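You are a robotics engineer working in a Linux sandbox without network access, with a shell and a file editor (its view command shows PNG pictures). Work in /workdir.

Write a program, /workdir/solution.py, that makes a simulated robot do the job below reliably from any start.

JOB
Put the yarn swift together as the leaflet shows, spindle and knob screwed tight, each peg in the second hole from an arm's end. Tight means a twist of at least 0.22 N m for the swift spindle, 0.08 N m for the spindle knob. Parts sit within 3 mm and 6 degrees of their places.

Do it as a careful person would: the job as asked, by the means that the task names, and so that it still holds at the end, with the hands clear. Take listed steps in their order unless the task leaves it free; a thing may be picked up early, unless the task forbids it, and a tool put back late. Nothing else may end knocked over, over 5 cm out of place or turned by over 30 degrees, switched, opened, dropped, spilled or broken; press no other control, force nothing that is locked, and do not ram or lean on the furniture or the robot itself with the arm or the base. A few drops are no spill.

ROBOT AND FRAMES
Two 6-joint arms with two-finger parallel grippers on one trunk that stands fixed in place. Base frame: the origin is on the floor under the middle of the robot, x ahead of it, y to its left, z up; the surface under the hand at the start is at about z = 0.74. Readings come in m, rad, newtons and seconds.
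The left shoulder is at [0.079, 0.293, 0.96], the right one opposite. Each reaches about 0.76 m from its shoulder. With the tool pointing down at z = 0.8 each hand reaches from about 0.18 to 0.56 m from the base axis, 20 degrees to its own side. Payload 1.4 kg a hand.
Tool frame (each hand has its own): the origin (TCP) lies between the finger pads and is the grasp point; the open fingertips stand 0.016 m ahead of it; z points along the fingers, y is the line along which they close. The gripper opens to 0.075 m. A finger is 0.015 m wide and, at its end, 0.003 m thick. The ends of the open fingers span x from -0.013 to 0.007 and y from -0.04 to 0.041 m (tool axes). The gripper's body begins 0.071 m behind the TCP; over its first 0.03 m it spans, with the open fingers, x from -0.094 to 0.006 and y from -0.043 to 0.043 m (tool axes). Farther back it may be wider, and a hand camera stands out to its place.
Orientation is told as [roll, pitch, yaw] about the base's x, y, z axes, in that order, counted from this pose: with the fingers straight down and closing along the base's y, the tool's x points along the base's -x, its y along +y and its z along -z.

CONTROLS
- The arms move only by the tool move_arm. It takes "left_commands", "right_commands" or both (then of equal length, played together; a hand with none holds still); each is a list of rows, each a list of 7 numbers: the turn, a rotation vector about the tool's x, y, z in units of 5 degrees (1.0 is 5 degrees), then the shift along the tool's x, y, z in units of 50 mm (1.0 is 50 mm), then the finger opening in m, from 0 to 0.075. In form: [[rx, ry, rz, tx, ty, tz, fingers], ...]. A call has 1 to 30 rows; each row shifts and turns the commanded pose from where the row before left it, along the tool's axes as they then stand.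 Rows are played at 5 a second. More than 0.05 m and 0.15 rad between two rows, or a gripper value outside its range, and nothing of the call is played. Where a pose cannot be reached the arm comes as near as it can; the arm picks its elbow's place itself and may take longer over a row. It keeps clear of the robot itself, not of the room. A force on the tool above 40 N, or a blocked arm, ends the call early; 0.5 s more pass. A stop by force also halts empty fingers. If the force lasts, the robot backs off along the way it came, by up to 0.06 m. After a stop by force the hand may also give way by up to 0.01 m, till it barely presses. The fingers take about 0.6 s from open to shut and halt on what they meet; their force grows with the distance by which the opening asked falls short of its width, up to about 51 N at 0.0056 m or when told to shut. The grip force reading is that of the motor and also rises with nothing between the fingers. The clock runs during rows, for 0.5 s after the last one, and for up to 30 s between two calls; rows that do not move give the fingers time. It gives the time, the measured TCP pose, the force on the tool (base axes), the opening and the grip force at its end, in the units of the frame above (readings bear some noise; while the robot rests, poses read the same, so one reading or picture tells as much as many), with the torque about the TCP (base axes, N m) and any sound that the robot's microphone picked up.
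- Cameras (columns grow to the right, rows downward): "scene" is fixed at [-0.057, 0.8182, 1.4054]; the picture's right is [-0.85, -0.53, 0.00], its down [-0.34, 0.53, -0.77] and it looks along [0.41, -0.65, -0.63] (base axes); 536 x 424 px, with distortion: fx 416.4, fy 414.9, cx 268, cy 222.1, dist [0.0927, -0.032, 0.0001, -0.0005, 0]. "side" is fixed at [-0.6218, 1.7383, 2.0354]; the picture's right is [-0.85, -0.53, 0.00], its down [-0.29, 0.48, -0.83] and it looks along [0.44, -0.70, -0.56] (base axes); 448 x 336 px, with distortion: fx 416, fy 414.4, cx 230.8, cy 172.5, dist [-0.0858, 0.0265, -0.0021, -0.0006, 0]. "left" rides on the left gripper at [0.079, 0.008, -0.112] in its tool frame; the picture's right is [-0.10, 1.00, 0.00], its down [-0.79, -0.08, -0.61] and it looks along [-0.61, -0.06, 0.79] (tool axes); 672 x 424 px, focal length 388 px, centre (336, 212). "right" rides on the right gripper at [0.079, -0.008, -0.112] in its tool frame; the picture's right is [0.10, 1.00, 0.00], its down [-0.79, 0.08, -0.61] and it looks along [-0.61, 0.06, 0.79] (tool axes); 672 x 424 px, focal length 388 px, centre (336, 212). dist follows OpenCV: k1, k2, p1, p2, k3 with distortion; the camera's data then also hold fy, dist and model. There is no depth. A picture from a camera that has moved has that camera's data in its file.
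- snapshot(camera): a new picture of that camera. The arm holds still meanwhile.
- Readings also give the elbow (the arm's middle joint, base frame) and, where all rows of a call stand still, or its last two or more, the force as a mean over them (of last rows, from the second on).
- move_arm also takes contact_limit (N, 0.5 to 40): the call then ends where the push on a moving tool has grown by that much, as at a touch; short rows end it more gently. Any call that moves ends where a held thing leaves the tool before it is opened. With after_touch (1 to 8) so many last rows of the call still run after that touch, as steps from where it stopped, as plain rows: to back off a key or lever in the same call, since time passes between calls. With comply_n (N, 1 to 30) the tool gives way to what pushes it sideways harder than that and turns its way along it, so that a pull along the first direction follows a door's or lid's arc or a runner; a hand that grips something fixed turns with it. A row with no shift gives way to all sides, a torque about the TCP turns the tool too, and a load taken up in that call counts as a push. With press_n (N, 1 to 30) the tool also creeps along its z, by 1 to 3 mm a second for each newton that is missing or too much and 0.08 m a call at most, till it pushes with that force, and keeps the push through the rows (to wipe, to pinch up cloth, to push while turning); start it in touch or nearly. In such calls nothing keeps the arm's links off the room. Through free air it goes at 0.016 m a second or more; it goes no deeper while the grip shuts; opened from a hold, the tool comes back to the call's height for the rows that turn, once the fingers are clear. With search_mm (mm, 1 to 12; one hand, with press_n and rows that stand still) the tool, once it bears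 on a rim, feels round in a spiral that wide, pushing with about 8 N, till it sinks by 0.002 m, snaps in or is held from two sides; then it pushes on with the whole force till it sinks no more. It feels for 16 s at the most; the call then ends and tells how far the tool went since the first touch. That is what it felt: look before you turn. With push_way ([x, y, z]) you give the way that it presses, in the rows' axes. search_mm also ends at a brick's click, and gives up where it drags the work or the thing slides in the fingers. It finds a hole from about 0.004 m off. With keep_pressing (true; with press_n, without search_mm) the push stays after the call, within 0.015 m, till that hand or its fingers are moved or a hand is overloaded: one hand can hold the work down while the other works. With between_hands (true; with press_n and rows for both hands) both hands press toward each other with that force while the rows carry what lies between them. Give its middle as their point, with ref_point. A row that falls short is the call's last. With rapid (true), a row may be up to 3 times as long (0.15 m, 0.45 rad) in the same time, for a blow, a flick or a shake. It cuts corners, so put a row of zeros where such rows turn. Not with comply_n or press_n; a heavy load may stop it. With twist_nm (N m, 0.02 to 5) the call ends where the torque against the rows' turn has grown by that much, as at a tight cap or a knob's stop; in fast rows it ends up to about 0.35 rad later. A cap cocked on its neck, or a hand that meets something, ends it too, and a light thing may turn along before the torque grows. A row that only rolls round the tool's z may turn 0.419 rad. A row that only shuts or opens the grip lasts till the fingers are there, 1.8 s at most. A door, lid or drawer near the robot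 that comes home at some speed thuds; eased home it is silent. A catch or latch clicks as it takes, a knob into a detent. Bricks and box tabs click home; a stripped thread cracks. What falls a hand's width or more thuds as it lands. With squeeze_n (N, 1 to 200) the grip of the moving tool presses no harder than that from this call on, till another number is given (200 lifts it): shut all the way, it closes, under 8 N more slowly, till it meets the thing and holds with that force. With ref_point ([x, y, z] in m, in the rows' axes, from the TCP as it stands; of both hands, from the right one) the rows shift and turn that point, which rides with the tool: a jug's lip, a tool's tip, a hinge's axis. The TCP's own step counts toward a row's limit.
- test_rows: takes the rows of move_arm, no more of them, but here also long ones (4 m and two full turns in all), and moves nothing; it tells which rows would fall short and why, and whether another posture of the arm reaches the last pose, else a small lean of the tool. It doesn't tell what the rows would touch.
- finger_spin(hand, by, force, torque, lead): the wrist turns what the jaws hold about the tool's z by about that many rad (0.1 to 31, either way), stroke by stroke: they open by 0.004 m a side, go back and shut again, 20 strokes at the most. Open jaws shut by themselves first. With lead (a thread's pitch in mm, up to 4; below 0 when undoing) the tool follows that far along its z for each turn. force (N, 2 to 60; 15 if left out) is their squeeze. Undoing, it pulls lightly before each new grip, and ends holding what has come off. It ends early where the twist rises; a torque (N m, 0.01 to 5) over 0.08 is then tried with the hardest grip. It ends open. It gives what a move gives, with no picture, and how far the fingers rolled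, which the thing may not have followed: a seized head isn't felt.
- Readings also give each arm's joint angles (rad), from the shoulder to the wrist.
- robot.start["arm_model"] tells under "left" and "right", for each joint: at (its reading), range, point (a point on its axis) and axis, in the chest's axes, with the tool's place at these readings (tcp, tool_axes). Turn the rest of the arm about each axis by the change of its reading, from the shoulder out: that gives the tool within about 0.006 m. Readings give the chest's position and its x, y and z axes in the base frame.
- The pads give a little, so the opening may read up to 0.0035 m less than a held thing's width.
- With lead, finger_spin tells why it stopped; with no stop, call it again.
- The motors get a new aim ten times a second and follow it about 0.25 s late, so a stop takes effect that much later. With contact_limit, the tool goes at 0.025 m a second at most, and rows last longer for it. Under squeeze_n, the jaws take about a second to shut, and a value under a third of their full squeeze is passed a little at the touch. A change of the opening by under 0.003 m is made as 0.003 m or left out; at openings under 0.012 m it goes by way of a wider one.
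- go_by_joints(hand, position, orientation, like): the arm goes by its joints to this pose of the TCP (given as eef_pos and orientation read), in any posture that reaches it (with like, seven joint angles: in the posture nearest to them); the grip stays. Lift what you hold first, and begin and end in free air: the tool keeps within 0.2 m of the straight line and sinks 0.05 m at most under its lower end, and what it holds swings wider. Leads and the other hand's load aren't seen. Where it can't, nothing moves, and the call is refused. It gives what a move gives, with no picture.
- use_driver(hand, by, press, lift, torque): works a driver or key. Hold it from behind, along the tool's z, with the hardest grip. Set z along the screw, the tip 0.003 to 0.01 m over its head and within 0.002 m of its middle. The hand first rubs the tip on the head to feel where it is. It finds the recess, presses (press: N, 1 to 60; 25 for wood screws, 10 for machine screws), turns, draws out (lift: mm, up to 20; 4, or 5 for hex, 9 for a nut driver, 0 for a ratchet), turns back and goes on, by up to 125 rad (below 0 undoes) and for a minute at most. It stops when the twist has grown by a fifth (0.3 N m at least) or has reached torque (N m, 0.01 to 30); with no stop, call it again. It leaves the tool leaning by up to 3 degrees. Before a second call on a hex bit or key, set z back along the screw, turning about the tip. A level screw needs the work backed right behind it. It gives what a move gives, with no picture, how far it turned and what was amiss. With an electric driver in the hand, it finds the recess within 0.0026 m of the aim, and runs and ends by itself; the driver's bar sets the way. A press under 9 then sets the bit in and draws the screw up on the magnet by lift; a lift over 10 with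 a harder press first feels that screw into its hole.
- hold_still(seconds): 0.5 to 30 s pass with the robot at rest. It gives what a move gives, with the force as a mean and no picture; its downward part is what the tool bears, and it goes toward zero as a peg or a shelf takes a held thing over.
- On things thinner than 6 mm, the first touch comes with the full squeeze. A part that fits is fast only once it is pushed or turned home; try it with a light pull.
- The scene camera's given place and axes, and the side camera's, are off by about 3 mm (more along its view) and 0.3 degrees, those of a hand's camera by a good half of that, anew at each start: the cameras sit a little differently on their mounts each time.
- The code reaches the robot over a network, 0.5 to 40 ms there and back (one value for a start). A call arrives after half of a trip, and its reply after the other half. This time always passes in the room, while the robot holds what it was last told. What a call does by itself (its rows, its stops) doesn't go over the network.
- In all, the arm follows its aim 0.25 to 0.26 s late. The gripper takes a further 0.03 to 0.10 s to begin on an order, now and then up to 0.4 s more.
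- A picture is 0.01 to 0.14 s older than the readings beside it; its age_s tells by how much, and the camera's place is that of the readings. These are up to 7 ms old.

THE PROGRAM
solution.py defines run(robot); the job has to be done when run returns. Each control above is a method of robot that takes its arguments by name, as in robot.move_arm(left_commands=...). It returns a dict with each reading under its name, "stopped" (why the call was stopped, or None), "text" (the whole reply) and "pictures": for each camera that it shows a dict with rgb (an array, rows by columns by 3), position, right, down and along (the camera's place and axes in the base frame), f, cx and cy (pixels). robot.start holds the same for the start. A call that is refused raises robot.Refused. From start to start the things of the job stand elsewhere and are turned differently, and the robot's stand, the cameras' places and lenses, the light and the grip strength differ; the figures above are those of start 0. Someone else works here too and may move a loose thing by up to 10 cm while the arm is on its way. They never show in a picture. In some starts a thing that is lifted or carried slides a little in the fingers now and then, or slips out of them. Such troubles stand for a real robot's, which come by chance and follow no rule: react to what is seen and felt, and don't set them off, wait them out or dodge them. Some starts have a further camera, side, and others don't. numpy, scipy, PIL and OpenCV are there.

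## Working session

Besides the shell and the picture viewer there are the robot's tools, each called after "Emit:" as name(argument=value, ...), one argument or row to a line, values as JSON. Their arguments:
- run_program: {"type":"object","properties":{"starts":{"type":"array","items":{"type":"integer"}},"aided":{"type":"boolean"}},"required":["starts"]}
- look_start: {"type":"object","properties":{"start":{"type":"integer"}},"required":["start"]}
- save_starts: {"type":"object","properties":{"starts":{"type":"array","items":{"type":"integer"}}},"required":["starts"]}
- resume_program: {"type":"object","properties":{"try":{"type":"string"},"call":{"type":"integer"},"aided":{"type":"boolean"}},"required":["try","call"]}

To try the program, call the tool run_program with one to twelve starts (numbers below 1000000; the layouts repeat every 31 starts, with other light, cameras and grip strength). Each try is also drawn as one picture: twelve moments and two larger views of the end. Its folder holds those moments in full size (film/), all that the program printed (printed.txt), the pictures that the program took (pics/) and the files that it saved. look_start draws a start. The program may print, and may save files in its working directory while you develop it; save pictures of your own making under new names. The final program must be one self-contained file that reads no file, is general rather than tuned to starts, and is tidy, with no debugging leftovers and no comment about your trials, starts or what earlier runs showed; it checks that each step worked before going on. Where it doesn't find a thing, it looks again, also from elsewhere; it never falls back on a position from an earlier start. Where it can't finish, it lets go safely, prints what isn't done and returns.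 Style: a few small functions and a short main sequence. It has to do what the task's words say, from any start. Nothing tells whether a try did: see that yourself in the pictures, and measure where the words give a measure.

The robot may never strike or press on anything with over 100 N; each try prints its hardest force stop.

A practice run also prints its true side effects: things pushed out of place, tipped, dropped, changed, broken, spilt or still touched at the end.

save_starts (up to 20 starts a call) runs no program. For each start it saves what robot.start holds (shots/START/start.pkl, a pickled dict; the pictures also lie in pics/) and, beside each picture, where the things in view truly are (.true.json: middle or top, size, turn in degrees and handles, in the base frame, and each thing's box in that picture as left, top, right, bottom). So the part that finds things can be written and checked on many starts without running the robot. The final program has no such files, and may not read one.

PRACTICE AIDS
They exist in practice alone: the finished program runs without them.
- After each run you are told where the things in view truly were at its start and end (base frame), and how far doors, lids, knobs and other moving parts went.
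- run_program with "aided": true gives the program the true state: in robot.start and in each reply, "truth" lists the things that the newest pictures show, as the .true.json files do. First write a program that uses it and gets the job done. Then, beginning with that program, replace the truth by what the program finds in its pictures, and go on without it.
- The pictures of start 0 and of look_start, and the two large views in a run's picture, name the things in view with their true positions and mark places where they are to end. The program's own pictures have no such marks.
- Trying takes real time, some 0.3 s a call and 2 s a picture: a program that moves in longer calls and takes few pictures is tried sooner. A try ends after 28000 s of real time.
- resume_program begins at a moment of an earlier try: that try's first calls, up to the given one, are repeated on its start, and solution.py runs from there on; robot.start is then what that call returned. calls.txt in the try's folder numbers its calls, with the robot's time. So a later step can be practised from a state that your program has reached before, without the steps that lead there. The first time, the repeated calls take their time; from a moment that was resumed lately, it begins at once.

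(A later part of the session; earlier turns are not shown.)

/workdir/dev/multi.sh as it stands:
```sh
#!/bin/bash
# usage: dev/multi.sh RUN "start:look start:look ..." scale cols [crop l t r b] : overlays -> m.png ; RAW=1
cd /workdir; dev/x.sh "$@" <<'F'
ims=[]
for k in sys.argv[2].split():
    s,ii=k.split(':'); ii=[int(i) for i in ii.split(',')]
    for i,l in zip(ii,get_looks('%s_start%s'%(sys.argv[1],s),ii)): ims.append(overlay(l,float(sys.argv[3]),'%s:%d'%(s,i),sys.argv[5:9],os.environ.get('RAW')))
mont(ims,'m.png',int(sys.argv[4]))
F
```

Emit:
run_program(
  starts=[376,364,396,403,404,405,406,408,410,412,414,415],
  aided=true,
)

```text
start 376: the program ran to its end; ended at 724 s after 551 calls; force stops 0; side effects: none; picture: runs/042_start376/film.png
truly, at the start (base frame, m): lower swift foot middle [0.528, 0.171, 0.752], turned 28.0 degrees; upper swift foot middle [0.522, 0.358, 0.752], turned -4.0 degrees; bearing ring middle [0.658, -0.151, 0.745], turned -104.0 degrees; swift arm middle [0.284, 0.308, 0.748], turned -85.0 degrees; swift arm middle [0.32, -0.138, 0.748], turned -82.0 degrees; yarn peg middle [0.463, -0.199, 0.805], turned -87.0 degrees; yarn peg middle [0.519, -0.196, 0.805], turned -87.0 degrees; yarn peg middle [0.466, -0.254, 0.805], turned -87.0 degrees; yarn peg middle [0.522, -0.251, 0.805], turned -87.0 degrees; swift spindle middle [0.55, -0.071, 0.757], turned 166.0 degrees; spindle knob middle [0.499, 0.009, 0.751], turned 29.0 degrees; peg block middle [0.491, -0.182, 0.755], turned -87.0 degrees; red t-shirt middle [0.445, -0.72, 0.742], its own corners (two of the hem, then the upper outer ends) [[0.227, -0.587, 0.742], [0.254, -0.887, 0.743], [0.566, -0.94, 0.743], [0.525, -0.481, 0.743]],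 the middle of its top edge [0.624, -0.704, 0.742], 100% lying open
truly, at the end (base frame, m): lower swift foot middle [0.47, 0.197, 0.752], turned 44.0 degrees; upper swift foot middle [0.47, 0.197, 0.752], turned -46.0 degrees; bearing ring middle [0.47, 0.198, 0.801], turned -97.0 degrees; swift arm middle [0.47, 0.197, 0.814], turned -44.0 degrees; swift arm middle [0.47, 0.197, 0.814], turned 46.0 degrees; yarn peg middle [0.372, 0.097, 0.857], turned -123.0 degrees; yarn peg middle [0.57, 0.1, 0.857], turned -18.0 degrees; yarn peg middle [0.567, 0.298, 0.857], turned -53.0 degrees; yarn peg middle [0.369, 0.295, 0.857], turned -86.0 degrees; swift spindle middle [0.47, 0.197, 0.789], turned 67.0 degrees; spindle knob middle [0.47, 0.197, 0.835], turned 114.0 degrees; red t-shirt middle [0.445, -0.72, 0.742], its own corners (two of the hem, then the upper outer ends) [[0.227, -0.587, 0.742], [0.254, -0.887, 0.743], [0.566, -0.94, 0.743], [0.525, -0.481, 0.743]], the middle of its top edge [0.624, -0.704, 0.742], 100% lying open
The yarn swift is together.

start 364: the program ran to its end; ended at 723 s after 510 calls; force stops 0; side effects: none; picture: runs/042_start364/film.png
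truly, at the start (base frame, m): lower swift foot middle [0.41, 0.291, 0.752], turned 0.0 degrees; upper swift foot middle [0.449, 0.519, 0.752], turned 115.0 degrees; bearing ring middle [0.546, 0.127, 0.745], turned 121.0 degrees; swift arm middle [0.266, 0.539, 0.748], turned 106.0 degrees; swift arm middle [0.297, 0.023, 0.748], turned -85.0 degrees; yarn peg middle [0.45, -0.064, 0.805], turned -56.0 degrees; yarn peg middle [0.496, -0.033, 0.805], turned -56.0 degrees; yarn peg middle [0.48, -0.11, 0.805], turned -56.0 degrees; yarn peg middle [0.527, -0.079, 0.805], turned -56.0 degrees; swift spindle middle [0.459, 0.135, 0.757], turned 142.0 degrees; spindle knob middle [0.395, 0.136, 0.751], turned -122.0 degrees; red t-shirt middle [0.395, -0.569, 0.742], its own corners (two of the hem, then the upper outer ends) [[0.178, -0.437, 0.742], [0.204, -0.737, 0.743], [0.516, -0.79, 0.743], [0.476, -0.331, 0.743]], the middle of its top edge [0.574, -0.554, 0.742], 100% lying open; peg block middle [0.465, -0.036, 0.755], turned -56.0 degrees
truly, at the end (base frame, m): lower swift foot middle [0.381, 0.267, 0.752], turned 73.0 degrees; upper swift foot middle [0.381, 0.267, 0.752], turned -16.0 degrees; bearing ring middle [0.381, 0.267, 0.801], turned -2.0 degrees; swift arm middle [0.381, 0.267, 0.814], turned -20.0 degrees; swift arm middle [0.381, 0.267, 0.814], turned 70.0 degrees; yarn peg middle [0.512, 0.22, 0.857], turned -96.0 degrees; yarn peg middle [0.428, 0.399, 0.857], turned -65.0 degrees; yarn peg middle [0.333, 0.135, 0.857], turned -21.0 degrees; yarn peg middle [0.249, 0.315, 0.857], turned -79.0 degrees; swift spindle middle [0.381, 0.267, 0.789], turned 84.0 degrees; spindle knob middle [0.381, 0.267, 0.835], turned -35.0 degrees; red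 t-shirt middle [0.395, -0.569, 0.742], its own corners (two of the hem, then the upper outer ends) [[0.178, -0.437, 0.742], [0.204, -0.737, 0.743], [0.516, -0.79, 0.743], [0.476, -0.331, 0.743]], the middle of its top edge [0.574, -0.554, 0.742], 100% lying open
The yarn swift is together.

start 396: the program ran to its end; ended at 868 s after 597 calls; force stops 0; side effects: none; picture: runs/042_start396/film.png
truly, at the start (base frame, m): lower swift foot middle [0.559, 0.291, 0.752], turned -167.0 degrees; upper swift foot middle [0.572, 0.561, 0.752], turned -84.0 degrees; bearing ring middle [0.542, 0.201, 0.745], turned -166.0 degrees; swift arm middle [0.324, 0.41, 0.748], turned -103.0 degrees; swift arm middle [0.368, -0.064, 0.748], turned -84.0 degrees; yarn peg middle [0.468, -0.076, 0.805], turned -81.0 degrees; yarn peg middle [0.524, -0.068, 0.805], turned -81.0 degrees; yarn peg middle [0.477, -0.131, 0.805], turned -81.0 degrees; yarn peg middle [0.532, -0.122, 0.805], turned -81.0 degrees; swift spindle middle [0.638, 0.163, 0.757], turned -44.0 degrees; spindle knob middle [0.564, 0.137, 0.751], turned 171.0 degrees; red t-shirt middle [0.495, -0.62, 0.742], its own corners (two of the hem, then the upper outer ends) [[0.277, -0.487, 0.742], [0.304, -0.787, 0.743], [0.616, -0.84, 0.743], [0.575, -0.381, 0.743]], the middle of its top edge [0.674, -0.604, 0.742], 100% lying open
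truly, at the end (base frame, m): lower swift foot middle [0.395, 0.253, 0.752], turned -152.0 degrees; upper swift foot middle [0.395, 0.253, 0.752], turned 118.0 degrees; bearing ring middle [0.395, 0.253, 0.801], turned 56.0 degrees; swift arm middle [0.396, 0.253, 0.814], turned 121.0 degrees; swift arm middle [0.396, 0.253, 0.814], turned 31.0 degrees; yarn peg middle [0.516, 0.324, 0.857], turned -90.0 degrees; yarn peg middle [0.467, 0.133, 0.857], turned -75.0 degrees; yarn peg middle [0.275, 0.181, 0.857], turned -48.0 degrees; yarn peg middle [0.324, 0.373, 0.857], turned -89.0 degrees; swift spindle middle [0.395, 0.253, 0.789], turned -127.0 degrees; spindle knob middle [0.395, 0.253, 0.835], turned -88.0 degrees; red t-shirt middle [0.495, -0.62, 0.742], its own corners (two of the hem, then the upper outer ends) [[0.277, -0.487, 0.742], [0.304, -0.787, 0.743], [0.616, -0.84, 0.743], [0.575, -0.381, 0.743]], the middle of its top edge [0.674, -0.604, 0.742], 100% lying open
the feet do not go into each other; trying again
the lower foot is not where it was; trying again
the left arm was stopped: stopped in row 1 (left hand): the held thing left the tool; the commanded pose is now the measured one; trying again
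The yarn swift is together.

start 403: the program crashed; ended at 1301 s after 646 calls; force stops 0; side effects: none; picture: runs/042_start403/film.png
truly, at the start (base frame, m): lower swift foot middle [0.457, 0.128, 0.752], turned -178.0 degrees; upper swift foot middle [0.398, 0.408, 0.752], turned 114.0 degrees; bearing ring middle [0.365, 0.225, 0.745], turned 70.0 degrees; swift arm middle [0.223, 0.357, 0.748], turned 88.0 degrees; swift arm middle [0.238, -0.128, 0.748], turned -103.0 degrees; yarn peg middle [0.376, -0.072, 0.805], turned -92.0 degrees; yarn peg middle [0.432, -0.074, 0.805], turned -92.0 degrees; yarn peg middle [0.374, -0.127, 0.805], turned -92.0 degrees; yarn peg middle [0.43, -0.129, 0.805], turned -92.0 degrees; swift spindle middle [0.435, -0.004, 0.795], turned -92.0 degrees; spindle knob middle [0.522, 0.011, 0.751], turned -37.0 degrees; peg block middle [0.404, -0.058, 0.755], turned -92.0 degrees; red t-shirt middle [0.395, -0.719, 0.742], its own corners (two of the hem, then the upper outer ends) [[0.178, -0.587, 0.742], [0.204, -0.887, 0.743], [0.516, -0.94, 0.743], [0.476, -0.481, 0.743]], the middle of its top edge [0.575, -0.704, 0.742], 100% lying open
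truly, at the end (base frame, m): lower swift foot middle [0.41, 0.213, 0.752], turned 176.0 degrees; upper swift foot middle [0.41, 0.213, 0.752], turned 87.0 degrees; bearing ring middle [0.41, 0.213, 0.801], turned 62.0 degrees; swift arm middle [0.41, 0.213, 0.814], turned -93.0 degrees; swift arm middle [0.294, -0.077, 0.756], turned -89.0 degrees; yarn peg middle [0.376, -0.072, 0.805], turned -92.0 degrees; yarn peg middle [0.432, -0.074, 0.805], turned -93.0 degrees; yarn peg middle [0.374, -0.127, 0.805], turned -92.0 degrees; yarn peg middle [0.43, -0.129, 0.805], turned -92.0 degrees; swift spindle middle [0.41, 0.213, 0.789], turned -42.0 degrees; spindle knob middle [0.522, 0.011, 0.751], turned -37.0 degrees; red t-shirt middle [0.395, -0.719, 0.742], its own corners (two of the hem, then the upper outer ends) [[0.178, -0.587, 0.742], [0.204, -0.887, 0.743], [0.516, -0.94, 0.743], [0.476, -0.481, 0.743]], the middle of its top edge [0.575, -0.704, 0.742], 100% lying open
the left arm was stopped: stopped in row 10 (left hand): the held thing left the tool; the commanded pose is now the measured one; trying again
the upper arm is nowhere to be seen; trying again
the upper arm is nowhere to be seen; trying again
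the upper arm is nowhere to be seen; trying again
the upper arm is nowhere to be seen; trying again
the upper arm is nowhere to be seen; trying again
Traceback (most recent call last):
  File "solution.py", line 2261, in run
    persist(bench, *to_do[0][1:])
    ~~~~~~~^^^^^^^^^^^^^^^^^^^^^^
  File "solution.py", line 2219, in persist
    return step(bench, *details)
  File "solution.py", line 2079, in mount
    hand = fetch(bench, thing, joint.base.T @ raised(joint.seat, joint.rest), joint.entry + 0.02)
  File "solution.py", line 1698, in fetch
    free_up(bench, thing)
    ~~~~~~~^^^^^^^^^^^^^^
  File "solution.py", line 1660, in free_up
    locate(bench, thing)
    ~~~~~~^^^^^^^^^^^^^^
  File "solution.py", line 1402, in locate
    look_at(bench, point)
    ~~~~~~~^^^^^^^^^^^^^^
  File "solution.py", line 1375, in look_at
    travel(bench, hand, T)
    ~~~~~~^^^^^^^^^^^^^^^^
  File "solution.py", line 1354, in travel
    hand.play(route(hand, T, obstacles(bench, hand.held)))
    ~~~~~~~~~^^^^^^^^^^^^^^^^^^^^^^^^^^^^^^^^^^^^^^^^^^^^^
  File "solution.py", line 757, in play
    self.note(self.robot.move_arm(**{self.name + "_commands": rows}, **options))
              ~~~~~~~~~~~~~~~~~~~^^^^^^^^^^^^^^^^^^^^^^^^^^^^^^^^^^^^^^^^^^^^^^
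  File "solution.py", line 2359, in g
    if s.t>TMAX: raise RuntimeError('dev abort')
                 ^^^^^^^^^^^^^^^^^^^^^^^^^^^^^^^
RuntimeError: dev abort

start 404: the program ran to its end; ended at 790 s after 558 calls; force stops 0; side effects: none; picture: runs/042_start404/film.png
truly, at the start (base frame, m): lower swift foot middle [0.4, 0.068, 0.752], turned -93.0 degrees; upper swift foot middle [0.505, 0.306, 0.752], turned -74.0 degrees; bearing ring middle [0.403, -0.183, 0.745], turned 141.0 degrees; swift arm middle [0.291, 0.282, 0.748], turned 104.0 degrees; swift arm middle [0.282, -0.192, 0.748], turned -83.0 degrees; yarn peg middle [0.541, -0.192, 0.805], turned -114.0 degrees; yarn peg middle [0.592, -0.214, 0.805], turned -114.0 degrees; yarn peg middle [0.519, -0.242, 0.805], turned -114.0 degrees; yarn peg middle [0.57, -0.265, 0.805], turned -114.0 degrees; swift spindle middle [0.556, 0.043, 0.757], turned 18.0 degrees; spindle knob middle [0.587, -0.043, 0.751], turned -170.0 degrees; peg block middle [0.573, -0.189, 0.755], turned -114.0 degrees
truly, at the end (base frame, m): lower swift foot middle [0.419, 0.151, 0.752], turned -93.0 degrees; upper swift foot middle [0.419, 0.151, 0.752], turned -3.0 degrees; bearing ring middle [0.42, 0.151, 0.801], turned 121.0 degrees; swift arm middle [0.42, 0.151, 0.814], turned -7.0 degrees; swift arm middle [0.419, 0.151, 0.814], turned 83.0 degrees; yarn peg middle [0.28, 0.167, 0.857], turned 27.0 degrees; yarn peg middle [0.403, 0.012, 0.857], turned -126.0 degrees; yarn peg middle [0.435, 0.29, 0.857], turned 72.0 degrees; yarn peg middle [0.559, 0.135, 0.857], turned 118.0 degrees; swift spindle middle [0.419, 0.151, 0.789], turned -160.0 degrees; spindle knob middle [0.419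, 0.151, 0.835], turned -57.0 degrees; red t-shirt middle [0.445, -0.77, 0.742], its own corners (two of the hem, then the upper outer ends) [[0.227, -0.637, 0.742], [0.254, -0.937, 0.743], [0.566, -0.99, 0.743], [0.525, -0.531, 0.743]], the middle of its top edge [0.624, -0.754, 0.742], 100% lying open
The yarn swift is together.

start 405: the program ran to its end; ended at 759 s after 544 calls; force stops 0; side effects: none; picture: runs/042_start405/film.png
truly, at the start (base frame, m): lower swift foot middle [0.402, 0.175, 0.752], turned 2.0 degrees; upper swift foot middle [0.457, 0.398, 0.752], turned 44.0 degrees; bearing ring middle [0.65, -0.178, 0.745], turned -158.0 degrees; swift arm middle [0.217, 0.422, 0.748], turned -97.0 degrees; swift arm middle [0.219, -0.081, 0.748], turned -94.0 degrees; yarn peg middle [0.393, -0.132, 0.805], turned -120.0 degrees; yarn peg middle [0.441, -0.161, 0.805], turned -120.0 degrees; yarn peg middle [0.365, -0.18, 0.805], turned -120.0 degrees; yarn peg middle [0.414, -0.208, 0.805], turned -120.0 degrees; swift spindle middle [0.551, 0.083, 0.757], turned 163.0 degrees; spindle knob middle [0.442, 0.089, 0.751], turned -119.0 degrees; red t-shirt middle [0.395, -0.669, 0.742], its own corners (two of the hem, then the upper outer ends) [[0.178, -0.537, 0.742], [0.204, -0.837, 0.743], [0.516, -0.89, 0.743], [0.476, -0.431, 0.743]], the middle of its top edge [0.575, -0.654, 0.742], 100% lying open; peg block middle [0.425, -0.133, 0.755], turned -120.0 degrees
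truly, at the end (base frame, m): lower swift foot middle [0.411, 0.187, 0.752], turned 1.0 degrees; upper swift foot middle [0.411, 0.187, 0.752], turned -89.0 degrees; bearing ring middle [0.411, 0.187, 0.801], turned -111.0 degrees; swift arm middle [0.411, 0.187, 0.814], turned 94.0 degrees; swift arm middle [0.411, 0.187, 0.814], turned 4.0 degrees; yarn peg middle [0.551, 0.196, 0.857], turned -42.0 degrees; yarn peg middle [0.271, 0.178, 0.857], turned -145.0 degrees; yarn peg middle [0.402, 0.327, 0.857], turned 5.0 degrees; yarn peg middle [0.42, 0.047, 0.857], turned -162.0 degrees; swift spindle middle [0.411, 0.187, 0.789], turned -138.0 degrees; spindle knob middle [0.411, 0.187, 0.835], turned 76.0 degrees; red t-shirt middle [0.395, -0.669, 0.742], its own corners (two of the hem, then the upper outer ends) [[0.178, -0.537, 0.742], [0.204, -0.837, 0.743], [0.516, -0.89, 0.743], [0.476, -0.431, 0.743]], the middle of its top edge [0.575, -0.654, 0.742], 100% lying open
The yarn swift is together.

start 406: the program ran to its end; ended at 747 s after 534 calls; force stops 0; side effects: none; picture: runs/042_start406/film.png
truly, at the start (base frame, m): lower swift foot middle [0.455, 0.13, 0.752], turned 0.0 degrees; upper swift foot middle [0.491, 0.3, 0.752], turned -151.0 degrees; bearing ring middle [0.473, -0.021, 0.745], turned 69.0 degrees; swift arm middle [0.289, 0.375, 0.748], turned -85.0 degrees; swift arm middle [0.265, -0.064, 0.748], turned -91.0 degrees; yarn peg middle [0.439, -0.213, 0.805], turned -101.0 degrees; yarn peg middle [0.494, -0.224, 0.805], turned -101.0 degrees; yarn peg middle [0.428, -0.267, 0.805], turned -101.0 degrees; yarn peg middle [0.483, -0.278, 0.805], turned -101.0 degrees; swift spindle middle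 [0.611, 0.053, 0.757], turned 131.0 degrees; spindle knob middle [0.571, -0.054, 0.751], turned -144.0 degrees; peg block middle [0.469, -0.203, 0.755], turned -101.0 degrees
truly, at the end (base frame, m): lower swift foot middle [0.45, 0.194, 0.752], turned 28.0 degrees; upper swift foot middle [0.45, 0.194, 0.752], turned 118.0 degrees; bearing ring middle [0.45, 0.194, 0.801], turned 141.0 degrees; swift arm middle [0.449, 0.194, 0.814], turned -65.0 degrees; swift arm middle [0.45, 0.194, 0.814], turned -155.0 degrees; yarn peg middle [0.576, 0.254, 0.857], turned 85.0 degrees; yarn peg middle [0.323, 0.134, 0.857], turned 85.0 degrees; yarn peg middle [0.389, 0.321, 0.857], turned 176.0 degrees; yarn peg middle [0.509, 0.068, 0.857], turned -115.0 degrees; swift spindle middle [0.45, 0.194, 0.789], turned -113.0 degrees; spindle knob middle [0.45, 0.194, 0.835], turned -85.0 degrees; red t-shirt middle [0.445, -0.72, 0.742], its own corners (two of the hem, then the upper outer ends) [[0.227, -0.587, 0.742], [0.254, -0.887, 0.743], [0.566, -0.94, 0.743], [0.525, -0.481, 0.743]], the middle of its top edge [0.624, -0.704, 0.742], 100% lying open
The yarn swift is together.

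start 408: the program ran to its end; ended at 786 s after 598 calls; force stops 0; side effects: none; picture: runs/042_start408/film.png
truly, at the start (base frame, m): lower swift foot middle [0.519, 0.373, 0.752], turned -69.0 degrees; upper swift foot middle [0.396, 0.479, 0.752], turned -94.0 degrees; bearing ring middle [0.313, 0.179, 0.745], turned -167.0 degrees; swift arm middle [0.242, 0.496, 0.748], turned 71.0 degrees; swift arm middle [0.244, 0.031, 0.748], turned -94.0 degrees; yarn peg middle [0.392, -0.071, 0.805], turned -72.0 degrees; yarn peg middle [0.445, -0.054, 0.805], turned -72.0 degrees; yarn peg middle [0.409, -0.124, 0.805], turned -72.0 degrees; yarn peg middle [0.462, -0.107, 0.805], turned -72.0 degrees; swift spindle middle [0.45, 0.035, 0.795], turned -176.0 degrees; spindle knob middle [0.432, 0.096, 0.751], turned 49.0 degrees; red t-shirt middle [0.395, -0.569, 0.742], its own corners (two of the hem, then the upper outer ends) [[0.178, -0.437, 0.742], [0.204, -0.737, 0.743], [0.516, -0.79, 0.743], [0.476, -0.331, 0.743]], the middle of its top edge [0.574, -0.554, 0.742], 100% lying open; peg block middle [0.414, -0.049, 0.755], turned -72.0 degrees; leaflet middle [0.709, 0.284, 0.873], turned -90.0 degrees
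truly, at the end (base frame, m): lower swift foot middle [0.43, 0.242, 0.752], turned 162.0 degrees; upper swift foot middle [0.43, 0.242, 0.752], turned -108.0 degrees; bearing ring middle [0.43, 0.242, 0.801], turned 73.0 degrees; swift arm middle [0.43, 0.242, 0.814], turned 70.0 degrees; swift arm middle [0.43, 0.242, 0.814], turned -20.0 degrees; yarn peg middle [0.381, 0.111, 0.857], turned -110.0 degrees; yarn peg middle [0.478, 0.373, 0.857], turned -52.0 degrees; yarn peg middle [0.562, 0.195, 0.857], turned -78.0 degrees; yarn peg middle [0.298, 0.29, 0.857], turned -97.0 degrees; swift spindle middle [0.43, 0.242, 0.789], turned 141.0 degrees; spindle knob middle [0.43, 0.242, 0.835], turned -129.0 degrees; red t-shirt middle [0.395, -0.569, 0.742], its own corners (two of the hem, then the upper outer ends) [[0.178, -0.437, 0.742], [0.204, -0.737, 0.743], [0.516, -0.79, 0.743], [0.476, -0.331, 0.743]], the middle of its top edge [0.574, -0.554, 0.742], 100% lying open
the knob is not where it was; trying again
the feet do not go into each other; trying again
the feet do not go into each other; trying again
the left arm was stopped: stopped in row 4 (left hand): the held thing left the tool; the commanded pose is now the measured one; trying again
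The yarn swift is together.

start 410: the program ran to its end; ended at 750 s after 535 calls; force stops 0; side effects: none; picture: runs/042_start410/film.png
truly, at the start (base frame, m): lower swift foot middle [0.386, 0.078, 0.752], turned -5.0 degrees; upper swift foot middle [0.471, 0.327, 0.752], turned 145.0 degrees; bearing ring middle [0.353, -0.047, 0.745], turned -10.0 degrees; swift arm middle [0.239, 0.34, 0.748], turned -82.0 degrees; swift arm middle [0.251, -0.18, 0.748], turned -98.0 degrees; yarn peg middle [0.443, -0.252, 0.805], turned -65.0 degrees; yarn peg middle [0.494, -0.228, 0.805], turned -65.0 degrees; yarn peg middle [0.467, -0.302, 0.805], turned -65.0 degrees; yarn peg middle [0.517, -0.278, 0.805], turned -65.0 degrees; swift spindle middle [0.498, -0.083, 0.757], turned -15.0 degrees; spindle knob middle [0.565, -0.011, 0.751], turned -7.0 degrees; red t-shirt middle [0.395, -0.77, 0.742], its own corners (two of the hem, then the upper outer ends) [[0.177, -0.637, 0.742], [0.204, -0.937, 0.743], [0.516, -0.99, 0.743], [0.475, -0.531, 0.743]], the middle of its top edge [0.574, -0.754, 0.742], 100% lying open; peg block middle [0.462, -0.227, 0.755], turned -65.0 degrees
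truly, at the end (base frame, m): lower swift foot middle [0.408, 0.13, 0.752], turned 13.0 degrees; upper swift foot middle [0.408, 0.13, 0.752], turned 104.0 degrees; bearing ring middle [0.408, 0.13, 0.801], turned -48.0 degrees; swift arm middle [0.408, 0.13, 0.814], turned 103.0 degrees; swift arm middle [0.408, 0.13, 0.814], turned 14.0 degrees; yarn peg middle [0.439, -0.006, 0.857], turned -33.0 degrees; yarn peg middle [0.544, 0.164, 0.857], turned -75.0 degrees; yarn peg middle [0.272, 0.097, 0.857], turned 102.0 degrees; yarn peg middle [0.376, 0.267, 0.857], turned -28.0 degrees; swift spindle middle [0.408, 0.13, 0.789], turned -114.0 degrees; spindle knob middle [0.408, 0.13, 0.835], turned 24.0 degrees; red t-shirt middle [0.395, -0.77, 0.742], its own corners (two of the hem, then the upper outer ends) [[0.177, -0.637, 0.742], [0.204, -0.937, 0.743], [0.516, -0.99, 0.743], [0.475, -0.531, 0.743]], the middle of its top edge [0.574, -0.754, 0.742], 100% lying open
The yarn swift is together.

start 412: the program ran to its end; ended at 731 s after 553 calls; force stops 0; side effects: none; picture: runs/042_start412/film.png
truly, at the start (base frame, m): lower swift foot middle [0.393, 0.269, 0.752], turned 0.0 degrees; upper swift foot middle [0.446, 0.546, 0.752], turned -105.0 degrees; bearing ring middle [0.34, -0.11, 0.745], turned -61.0 degrees; swift arm middle [0.259, 0.524, 0.748], turned 70.0 degrees; swift arm middle [0.261, 0.011, 0.748], turned -87.0 degrees; yarn peg middle [0.464, -0.044, 0.805], turned -80.0 degrees; yarn peg middle [0.519, -0.034, 0.805], turned -80.0 degrees; yarn peg middle [0.473, -0.098, 0.805], turned -80.0 degrees; yarn peg middle [0.529, -0.088, 0.805], turned -80.0 degrees; swift spindle middle [0.471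, 0.131, 0.757], turned 28.0 degrees; spindle knob middle [0.507, 0.21, 0.751], turned 6.0 degrees; red t-shirt middle [0.395, -0.569, 0.742], its own corners (two of the hem, then the upper outer ends) [[0.178, -0.437, 0.742], [0.204, -0.737, 0.743], [0.516, -0.79, 0.743], [0.476, -0.331, 0.743]], the middle of its top edge [0.574, -0.554, 0.742], 100% lying open; peg block middle [0.489, -0.024, 0.755], turned -80.0 degrees; leaflet middle [0.7, 0.315, 0.873], turned -94.0 degrees
truly, at the end (base frame, m): lower swift foot middle [0.366, 0.286, 0.752], turned -6.0 degrees; upper swift foot middle [0.366, 0.286, 0.752], turned -95.0 degrees; swift arm middle [0.366, 0.286, 0.814], turned 86.0 degrees; swift arm middle [0.366, 0.286, 0.814], turned -4.0 degrees; yarn peg middle [0.506, 0.276, 0.857], turned -106.0 degrees; yarn peg middle [0.376, 0.425, 0.857], turned 71.0 degrees; yarn peg middle [0.356, 0.146, 0.857], turned -95.0 degrees; yarn peg middle [0.226, 0.296, 0.857], turned -108.0 degrees; swift spindle middle [0.366, 0.286, 0.789], turned 59.0 degrees; spindle knob middle [0.366, 0.286, 0.835], turned 180.0 degrees; red t-shirt middle [0.395, -0.569, 0.742], its own corners (two of the hem, then the upper outer ends) [[0.178, -0.437, 0.742], [0.204, -0.737, 0.743], [0.516, -0.79, 0.743], [0.476, -0.331, 0.743]], the middle of its top edge [0.574, -0.554, 0.742], 100% lying open
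The yarn swift is together.

start 414: the program ran to its end; ended at 713 s after 492 calls; force stops 0; side effects: none; picture: runs/042_start414/film.png
truly, at the start (base frame, m): lower swift foot middle [0.405, 0.13, 0.752], turned 0.0 degrees; upper swift foot middle [0.421, 0.408, 0.752], turned -93.0 degrees; bearing ring middle [0.43, -0.289, 0.745], turned 88.0 degrees; swift arm middle [0.285, 0.368, 0.748], turned -89.0 degrees; swift arm middle [0.266, -0.156, 0.748], turned -101.0 degrees; yarn peg middle [0.473, -0.145, 0.805], turned -103.0 degrees; yarn peg middle [0.528, -0.157, 0.805], turned -103.0 degrees; yarn peg middle [0.462, -0.198, 0.805], turned -103.0 degrees; yarn peg middle [0.516, -0.21, 0.805], turned -103.0 degrees; swift spindle middle [0.596, -0.059, 0.757], turned -51.0 degrees; spindle knob middle [0.502, 0.045, 0.751], turned -106.0 degrees; peg block middle [0.504, -0.136, 0.755], turned -103.0 degrees
truly, at the end (base frame, m): lower swift foot middle [0.409, 0.144, 0.752], turned 12.0 degrees; upper swift foot middle [0.409, 0.144, 0.752], turned 103.0 degrees; bearing ring middle [0.409, 0.144, 0.801], turned 85.0 degrees; swift arm middle [0.409, 0.144, 0.814], turned 104.0 degrees; swift arm middle [0.409, 0.144, 0.814], turned 14.0 degrees; yarn peg middle [0.273, 0.111, 0.857], turned -43.0 degrees; yarn peg middle [0.545, 0.177, 0.857], turned -133.0 degrees; yarn peg middle [0.442, 0.008, 0.857], turned -78.0 degrees; yarn peg middle [0.376, 0.28, 0.857], turned -119.0 degrees; swift spindle middle [0.409, 0.144, 0.789], turned -82.0 degrees; spindle knob middle [0.409, 0.144, 0.835], turned -61.0 degrees; red t-shirt middle [0.395, -0.72, 0.742], its own corners (two of the hem, then the upper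 outer ends) [[0.177, -0.587, 0.742], [0.204, -0.887, 0.743], [0.516, -0.94, 0.743], [0.475, -0.481, 0.743]], the middle of its top edge [0.574, -0.704, 0.742], 100% lying open
The yarn swift is together.

start 415: the program ran to its end; ended at 866 s after 619 calls; force stops 0; side effects: none; picture: runs/042_start415/film.png
truly, at the start (base frame, m): lower swift foot middle [0.405, 0.13, 0.752], turned 0.0 degrees; upper swift foot middle [0.4, 0.428, 0.752], turned -93.0 degrees; bearing ring middle [0.464, 0.215, 0.745], turned -78.0 degrees; swift arm middle [0.234, 0.397, 0.748], turned -82.0 degrees; swift arm middle [0.312, -0.153, 0.748], turned -101.0 degrees; yarn peg middle [0.465, -0.157, 0.805], turned -90.0 degrees; yarn peg middle [0.521, -0.157, 0.805], turned -90.0 degrees; yarn peg middle [0.465, -0.212, 0.805], turned -90.0 degrees; yarn peg middle [0.521, -0.212, 0.805], turned -90.0 degrees; swift spindle middle [0.54, 0.077, 0.757], turned -95.0 degrees; spindle knob middle [0.475, -0.01, 0.751], turned -78.0 degrees; red t-shirt middle [0.395, -0.719, 0.742], its own corners (two of the hem, then the upper outer ends) [[0.178, -0.587, 0.742], [0.204, -0.887, 0.743], [0.516, -0.94, 0.743], [0.476, -0.481, 0.743]], the middle of its top edge [0.575, -0.704, 0.742], 100% lying open
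truly, at the end (base frame, m): lower swift foot middle [0.408, 0.169, 0.752], turned 15.0 degrees; upper swift foot middle [0.408, 0.169, 0.752], turned 105.0 degrees; bearing ring middle [0.408, 0.169, 0.801], turned -100.0 degrees; swift arm middle [0.408, 0.169, 0.814], turned -73.0 degrees; swift arm middle [0.408, 0.169, 0.814], turned 18.0 degrees; yarn peg middle [0.45, 0.036, 0.857], turned -56.0 degrees; yarn peg middle [0.542, 0.211, 0.857], turned -117.0 degrees; yarn peg middle [0.275, 0.127, 0.857], turned -10.0 degrees; yarn peg middle [0.366, 0.303, 0.857], turned -101.0 degrees; swift spindle middle [0.408, 0.169, 0.789], turned 100.0 degrees; spindle knob middle [0.408, 0.169, 0.835], turned -154.0 degrees; red t-shirt middle [0.395, -0.719, 0.742], its own corners (two of the hem, then the upper outer ends) [[0.178, -0.587, 0.742], [0.204, -0.887, 0.743], [0.516, -0.94, 0.743], [0.476, -0.481, 0.743]], the middle of its top edge [0.575, -0.704, 0.742], 100% lying open
the spindle is not where it was; trying again
the left arm was stopped: stopped in row 1 (left hand): the held thing left the tool; the commanded pose is now the measured one; trying again
The yarn swift is together.
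```

```bash
cd /workdir; n=$(grep -n "TROUBLE" runs/042_start403/log.txt | head -1 | cut -d: -f1); sed -n "$((n-22)),$((n+22))p" runs/042_start403/log.txt | cut -c1-190
```

```text
 look 79 left Lfoot Larm spindle Ufoot ring. knob block. Uarm
>> home [  0.9   0.3 -28. ] -28.3 -29.1
   #273 365.3s l 1r  [0.4097, 0.1778, 0.8297] F [-0.8, 0.0, -0.9] M [-0.01, 0.0, 0.01] g 0.0456 0 
   #274 366.7s l 4r  [0.4089, 0.1774, 0.873] F [1.7, -0.6, -0.3] M [-0.02, 0.01, -0.03] g 0.0456 0 
 look 80 left Larm(-0,-2,0|0.4) Lfoot Ufoot spindle block(-1,-0,1|0.1) ring. knob Uarm peg. peg. peg. peg.
>> lower arm left off [ 0.  -0.  -0.2] tilt [-0.2  0.1] yaw 0.2 true [0.41, 0.213, 0.814] y-93 est-true [ 1.   3.7 -0.1]
== checkpoint step6 call 275 t 367
>> hemmed upper arm [ 0.24 -0.13  0.75] 0.30162644103743197
PLAN upper arm 2.8 left [ 3.14  0.45 -0.04  0.03  0.  ]
   #276 371.5s l 12r  [0.2475, -0.0763, 0.8143] F [-0.6, 2.2, -0.1] M [0.01, -0.01, -0.02] g 0.0516 0 
 look 81 left Uarm block peg peg.
   #278 372.6s l 2r  [0.2446, -0.0909, 0.7947] F [-1.6, 2.3, 1.0] M [0.0, -0.01, -0.05] g 0.0516 0 
   #279 373.5s l 2r  [0.2458, -0.0953, 0.7735] F [0.3, -1.1, 0.9] M [0.05, 0.0, 0.01] g 0.0516 0 
 look 82 left Uarm block peg.
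   #281 374.6s l 1r  [0.2437, -0.0912, 0.7651] F [-0.5, 0.8, 1.7] M [0.02, 0.02, -0.02] g 0.0516 0 
   #282 375.3s l 1r  [0.2436, -0.0911, 0.7652] F [-0.3, 0.7, 0.3] M [-0.02, -0.02, -0.01] g 0.0516 0 
   #283 376.5s l 1r  [0.2434, -0.0919, 0.7652] F [-0.2, 1.6, 1.4] M [-0.01, 0.05, 0.03] g 0.0316 51 
   #284 377.8s l 4r  [0.2397, -0.0843, 0.7894] F [-1.7, 0.5, -1.4] M [0.02, 0.02, -0.04] g 0.0316 51 
 look 83 left Uarm block peg.
>> fit upper arm left 0.45 [0.28 0.14 2.35 0.19 1.63 0.17]
   #286 380.9s l 27r  [0.2977, -0.0146, 0.9115] F [-1.2, 0.9, -1.1] M [-0.05, -0.04, -0.02] g 0.0000 29 stopped in row 10 (left hand): the held thing left the tool; the commanded pose is now
   #287 381.6s l go_by_joints {'position': [0.2977, -0.0146, 0.9115], 'orientation': [-0.03, -0.445, -1.439], 'like': [0.869, 0.304, 0.0, 1.759, 0.714, 1.311, -0.527]} [0.2973, -0.0148, 0.91
TROUBLE mount the left arm was stopped: stopped in row 10 (left hand): the held thing left the tool; the commanded pose is now the measured one
== checkpoint trouble_287 call 287 t 382
   #288 382.9s l 4r  [0.2966, -0.0133, 0.9471] F [-0.3, -0.1, -0.9] M [0.01, -0.01, 0.01] g 0.0000 30 
   #289 384.5s l 4r  [0.2846, 0.0277, 0.9144] F [0.1, 1.6, -0.9] M [0.0, 0.0, -0.01] g 0.0750 0 
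 look 84 left block(1,1,-0|0.2) Larm peg knob peg peg
   #291 390.9s l 24r  [0.169, 0.5666, 0.9534] F [0.7, 0.3, 0.6] M [0.01, -0.04, -0.01] g 0.0750 0 
   #293 398.3s r 30r  [0.3286, -0.2643, 0.9209] F [-0.2, -0.7, 0.4] M [0.02, 0.01, -0.01] g 0.0750 0 
   #294 400.8s r 10r  [0.292, -0.1554, 0.9102] F [-0.2, -1.4, -0.5] M [-0.01, -0.01, 0.03] g 0.0750 0 
 look 85 right peg Lfoot(-1,-0,-1|0.2) block peg peg peg Larm Ufoot. knob
   #296 403.5s r 6r  [0.3888, -0.154, 0.9096] F [-2.6, -0.5, -0.6] M [0.02, 0.01, -0.01] g 0.0750 0 
 look 86 right block(1,-1,1|0.1) Lfoot peg peg Larm peg peg Ufoot spindle. knob. ring.
   #298 407.5s r 12r  [0.2376, -0.3235, 0.9338] F [0.0, 0.6, 0.1] M [0.03, -0.03, 0.02] g 0.0750 0 
 look 87 right block(-1,-2,-2|0.2) peg Lfoot
   #300 411.7s r 14r  [0.2495, 0.0898, 0.9133] F [-0.8, -1.2, -0.3] M [0.01, -0.03, 0.02] g 0.0750 0 
 look 88 right Lfoot(-4,2,-0|0.3) Larm(-1,0,-0|1.0) Ufoot spindle. ring.
   #302 416.2s r 16r  [0.4694, -0.0866, 0.912] F [-0.1, -0.6, -0.1] M [0.02, 0.0, -0.01] g 0.0750 0 
 look 89 right Lfoot block peg Larm knob Ufoot.
   #304 419.5s r 9r  [0.3567, -0.3244, 0.9258] F [1.8, 0.4, 0.3] M [-0.01, -0.02, 0.04] g 0.0750 0 
 look 90 right block peg peg peg peg Lfoot.
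   #306 423.8s r 14r  [0.1723, -0.5602, 0.9512] F [0.7, -0.9, -0.5] M [-0.03, -0.01, 0.0] g 0.0750 0 
   #307 430.6s l 30r  [0.3794, 0.2797, 0.9132] F [-0.2, 0.2, 0.5] M [0.01, 0.01, 0.03] g 0.0750 0 
 look 91 left Lfoot(-1,-1,0|0.2) Larm Ufoot spindle block ring. knob peg. peg.
   #309 438.4s l 30r  [0.1698, 0.5649, 0.9517] F [0.8, -0.7, 0.1] M [-0.02, 0.01, 0.01] g 0.0750 0 
```

```bash
cd /workdir; RAW=1 dev/multi.sh 042 "403:84,85,88" 0.8 3 >/dev/null; sed -n 1,138p src/b_shapes.py
```

```text
# ---------------------------------------------------------------- shapes of the parts

SMOOTH, SHARP, HOLE = range(3)


class Shape:
    """Sampled edges for fitting to pictures, and convex pieces for hiding and for clearance."""

    def __init__(self, margin=0.0007, radius=0.0):
        self.edges = np.zeros((0, 16))
        self.hulls = []
        self.radius, self.margin = radius, margin

    def edge(self, a, b, face1, face2, kind, rounding=0.0, roughness=0.0):
        a, b = np.asarray(a, float), np.asarray(b, float)
        count = int(norm(b - a) / 0.00201) + 1
        points = a + np.outer((np.arange(count) + 0.5) / count, b - a)
        rest = np.r_[unit(b - a), face1, face2, kind, norm(b - a) / count, rounding, roughness]
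        self.edges = np.vstack([self.edges, np.c_[points, np.tile(rest, (count, 1))]])

    def hull(self, corners):
        corners = np.asarray(corners, float)
        planes = np.unique(ConvexHull(corners).equations.round(5), axis=0)
        self.hulls.append((planes, corners))
        self.radius = max(self.radius, np.linalg.norm(corners, axis=1).max())
        return self

    def skin(self):
        """Points all over the surface, about a centimetre apart."""
        points = []
        for _, corners in self.hulls:
            for face in corners[ConvexHull(corners).simplices]:
                n = int(np.ptp(face, axis=0).max() / 0.008) + 1
                points += [np.array([i, j, n - i - j]) @ face / n for i in range(n + 1) for j in range(n + 1 - i)]
        points = np.array(points)[np.unique(np.round(np.divide(points, 0.011)), axis=0, return_index=True)[1]]
        return np.vstack([points] + [corners for _, corners in self.hulls])

    def contains(self, points):
        return any((points @ planes[:, :3].T + planes[:, 3] < 0).all(1).any() for planes, _ in self.hulls)

    def box(self, low, high):
        return self.hull(list(itertools.product(*zip(low, high))))

    def prism(self, outline, half):
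        """An outline in x and z, counter-clockwise, drawn out along y. Its long edges and its corners are rounded."""
        corners = np.array([(x, 0, z) for x, z in outline], float)
        faces = unit(np.cross(Y, np.roll(corners, -1, 0) - corners))
        for i, (a, b) in enumerate(zip(corners, np.roll(corners, -1, 0))):
            rounding = 0.0007 if abs(b[0] - a[0]) > 0.05 else 0.0017 if abs(a[0]) > 0.05 else 0
            for side in (-Y, Y):
                self.edge(a + side * half, b + side * half, faces[i], side, SHARP, rounding)
            self.edge(a - Y * half, a + Y * half, faces[i - 1], faces[i], SHARP)
        return self

    def lathe(self, profile, flutes=0.0, sides=36):
        """A turned body: (radius, z) from its foot to its top. Its wide part may have flutes that deep."""
        profile = np.array([(0, profile[0][1]), *profile, (0, profile[-1][1])], float)
        slopes = unit(np.diff(profile, axis=0)) @ [[0, -1], [1, 0]]
        step = 2 * np.pi / sides

        def turned(v, k):
            return np.array([v[0] * np.cos(k * step), v[0] * np.sin(k * step), v[1]])

        for i in range(1, len(profile) - 1):
            kind = SHARP if slopes[i - 1] @ slopes[i] < 0.8 else SMOOTH
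            a, b = profile[i], profile[i + 1]
            rough = flutes / 2 * (a[0] > 0.01)
            for k in range(sides):
                self.edge(turned(a - [rough, 0], k), turned(a - [rough, 0], k + 1), turned(slopes[i - 1], k + 0.5),
                          turned(slopes[i], k + 0.5), kind, roughness=rough)
                if b[1] > a[1]:
                    self.edge(turned(a, k), turned(b, k), turned(slopes[i], k - 0.5), turned(slopes[i], k + 0.5), SMOOTH,
                              roughness=rough / 2)
            if b[1] > a[1]:
                self.hull([turned(v, k) for v in (a, b) for k in range(0, sides, 3)])
        return self

    def hole(self, x, y, z, radius, up):
        ring = [np.array([x + radius * np.cos(a), y + radius * np.sin(a), z]) for a in np.linspace(0, 2 * np.pi, 17)]
        for a, b in zip(ring, ring[1:]):
            self.edge(a, b, Z * up, unit((a + b) / 2 - [x, y, z]), HOLE)
        return self


def bar(length, width, height, notch_up, floor, pads, holes):
    """A bar with a half-lap notch whose floor is at that z. It stands on pads."""
    l, w, h, n = length / 2, width / 2, height / 2, width / 2 + 0.00035
    low = pads + 0.001 - h
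    if notch_up:
        outline = [(-l, low), (l, low), (l, h), (n, h), (n, floor), (-n, floor), (-n, h), (-l, h)]
    else:
        outline = [(-l, low), (-n, low), (-n, floor), (n, floor), (n, low), (l, low), (l, h), (-l, h)]
    shape = Shape().prism(outline, w).box((-l, -w, low), (-n, w, h)).box((n, -w, low), (l, w, h))
    shape.box((-l, -w, low if notch_up else floor), (l, w, floor if notch_up else h))
    for x, radius in holes:
        shape.hole(x, 0, floor if notch_up and x == 0 else h, radius, 1)
    return shape


def without_notch(shape):
    """What a bar and its twin have in common."""
    common = copy.copy(shape)
    common.edges = shape.edges[np.abs(shape.edges[:, 0]) > 0.03]
    return common


ARM_HOLES = [(x, 0.004) for x in (0, -0.18, -0.14, -0.1, 0.1, 0.14, 0.18)]
LOWER_FOOT = bar(0.28, 0.044, 0.024, True, 0.0015, 0.003, [(0, 0.00675)])
UPPER_FOOT = bar(0.28, 0.044, 0.024, False, 0.0015, 0.003, [(0, 0.00435)])
LOWER_ARM = bar(0.4, 0.032, 0.016, True, 0, 0, ARM_HOLES)
UPPER_ARM = bar(0.4, 0.032, 0.016, False, 0, 0, ARM_HOLES)
ANY_FOOT, ANY_ARM = without_notch(UPPER_FOOT), without_notch(UPPER_ARM)
RING = Shape().lathe([(0.01485, -0.005), (0.01535, 0.005)]).hole(0, 0, 0.005, 0.004, 1)
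KNOB = Shape().lathe([(0.011, -0.0115), (0.0155, -0.0063), (0.0155, 0.007), (0.012, 0.0118)], 0.001)
KNOB.hole(0, 0, -0.0115, 0.004, -1)
SPINDLE = Shape().lathe([(0.003, -0.045), (0.0039, -0.044), (0.0039, -0.025), (0.017, -0.025), (0.017, 0.0012),
                         (0.0143, 0.0067), (0.0039, 0.0067), (0.0039, 0.0436), (0.0027, 0.045)], 0.0012)
PEG = Shape().lathe([(0.003, -0.049), (0.00375, -0.048), (0.00375, -0.035), (0.0078, -0.035), (0.0078, -0.0313),
                     (0.006, -0.023), (0.006, 0.025), (0.0078, 0.033), (0.0078, 0.0475), (0.006, 0.049)])
BLOCK = Shape().prism([(-0.095, -0.014), (0.095, -0.014), (0.095, 0.015), (-0.095, 0.015)], 0.055)
BLOCK.box((-0.095, -0.055, -0.015), (0.095, 0.055, 0.015))
STAND = Shape(0.004).box((-0.09, -0.432, 0.8), (0.164, 0.432, 0.85)).box((-0.09, -0.04, 0.8), (-0.01, 0.04, 1.5))
STAND.box((0.01, 0.25, 0.8), (0.11, 0.35, 1.0)).box((0.01, -0.35, 0.8), (0.11, -0.25, 1.0))
LEAFLET = Shape(0.008)
for share in np.linspace(0, 0.9, 10):
    LEAFLET.hull([(x, y, z) for y in (-0.212, 0.212) for k in (share, share + 0.1)
                  for x, z in ((0.1365 * k, 0.265 * k), (0.1365 * k + 0.01, 0))])
PAGE = np.array([(0.045, -0.21, 0.087), (0, -0.21, 0), (0, 0.21, 0), (0.045, 0.21, 0.087)])
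for a, b, out in zip(PAGE, PAGE[1:], (-Y, unit([-0.1365, 0, -0.265]), Y)):
    front = unit([-0.265, 0, 0.1365])
    LEAFLET.edge(a, b, unit(front + out / 20), unit(out / 20 - front), SMOOTH, roughness=0.002)

FINGER = [(x, y, 0.0165) for x in (-0.004, 0.007) for y in (0, 0.002)] + [(0.008, 0.007, -0.015), (-0.022, 0.006, -0.015),
                                                                          (-0.022, 0, -0.015), (0.008, 0, -0.015)]
KNUCKLE = FINGER[4:] + [(x, y, z) for x in (-0.055, 0.009) for y in (0, 0.023) for z in (-0.055, -0.072)]
```

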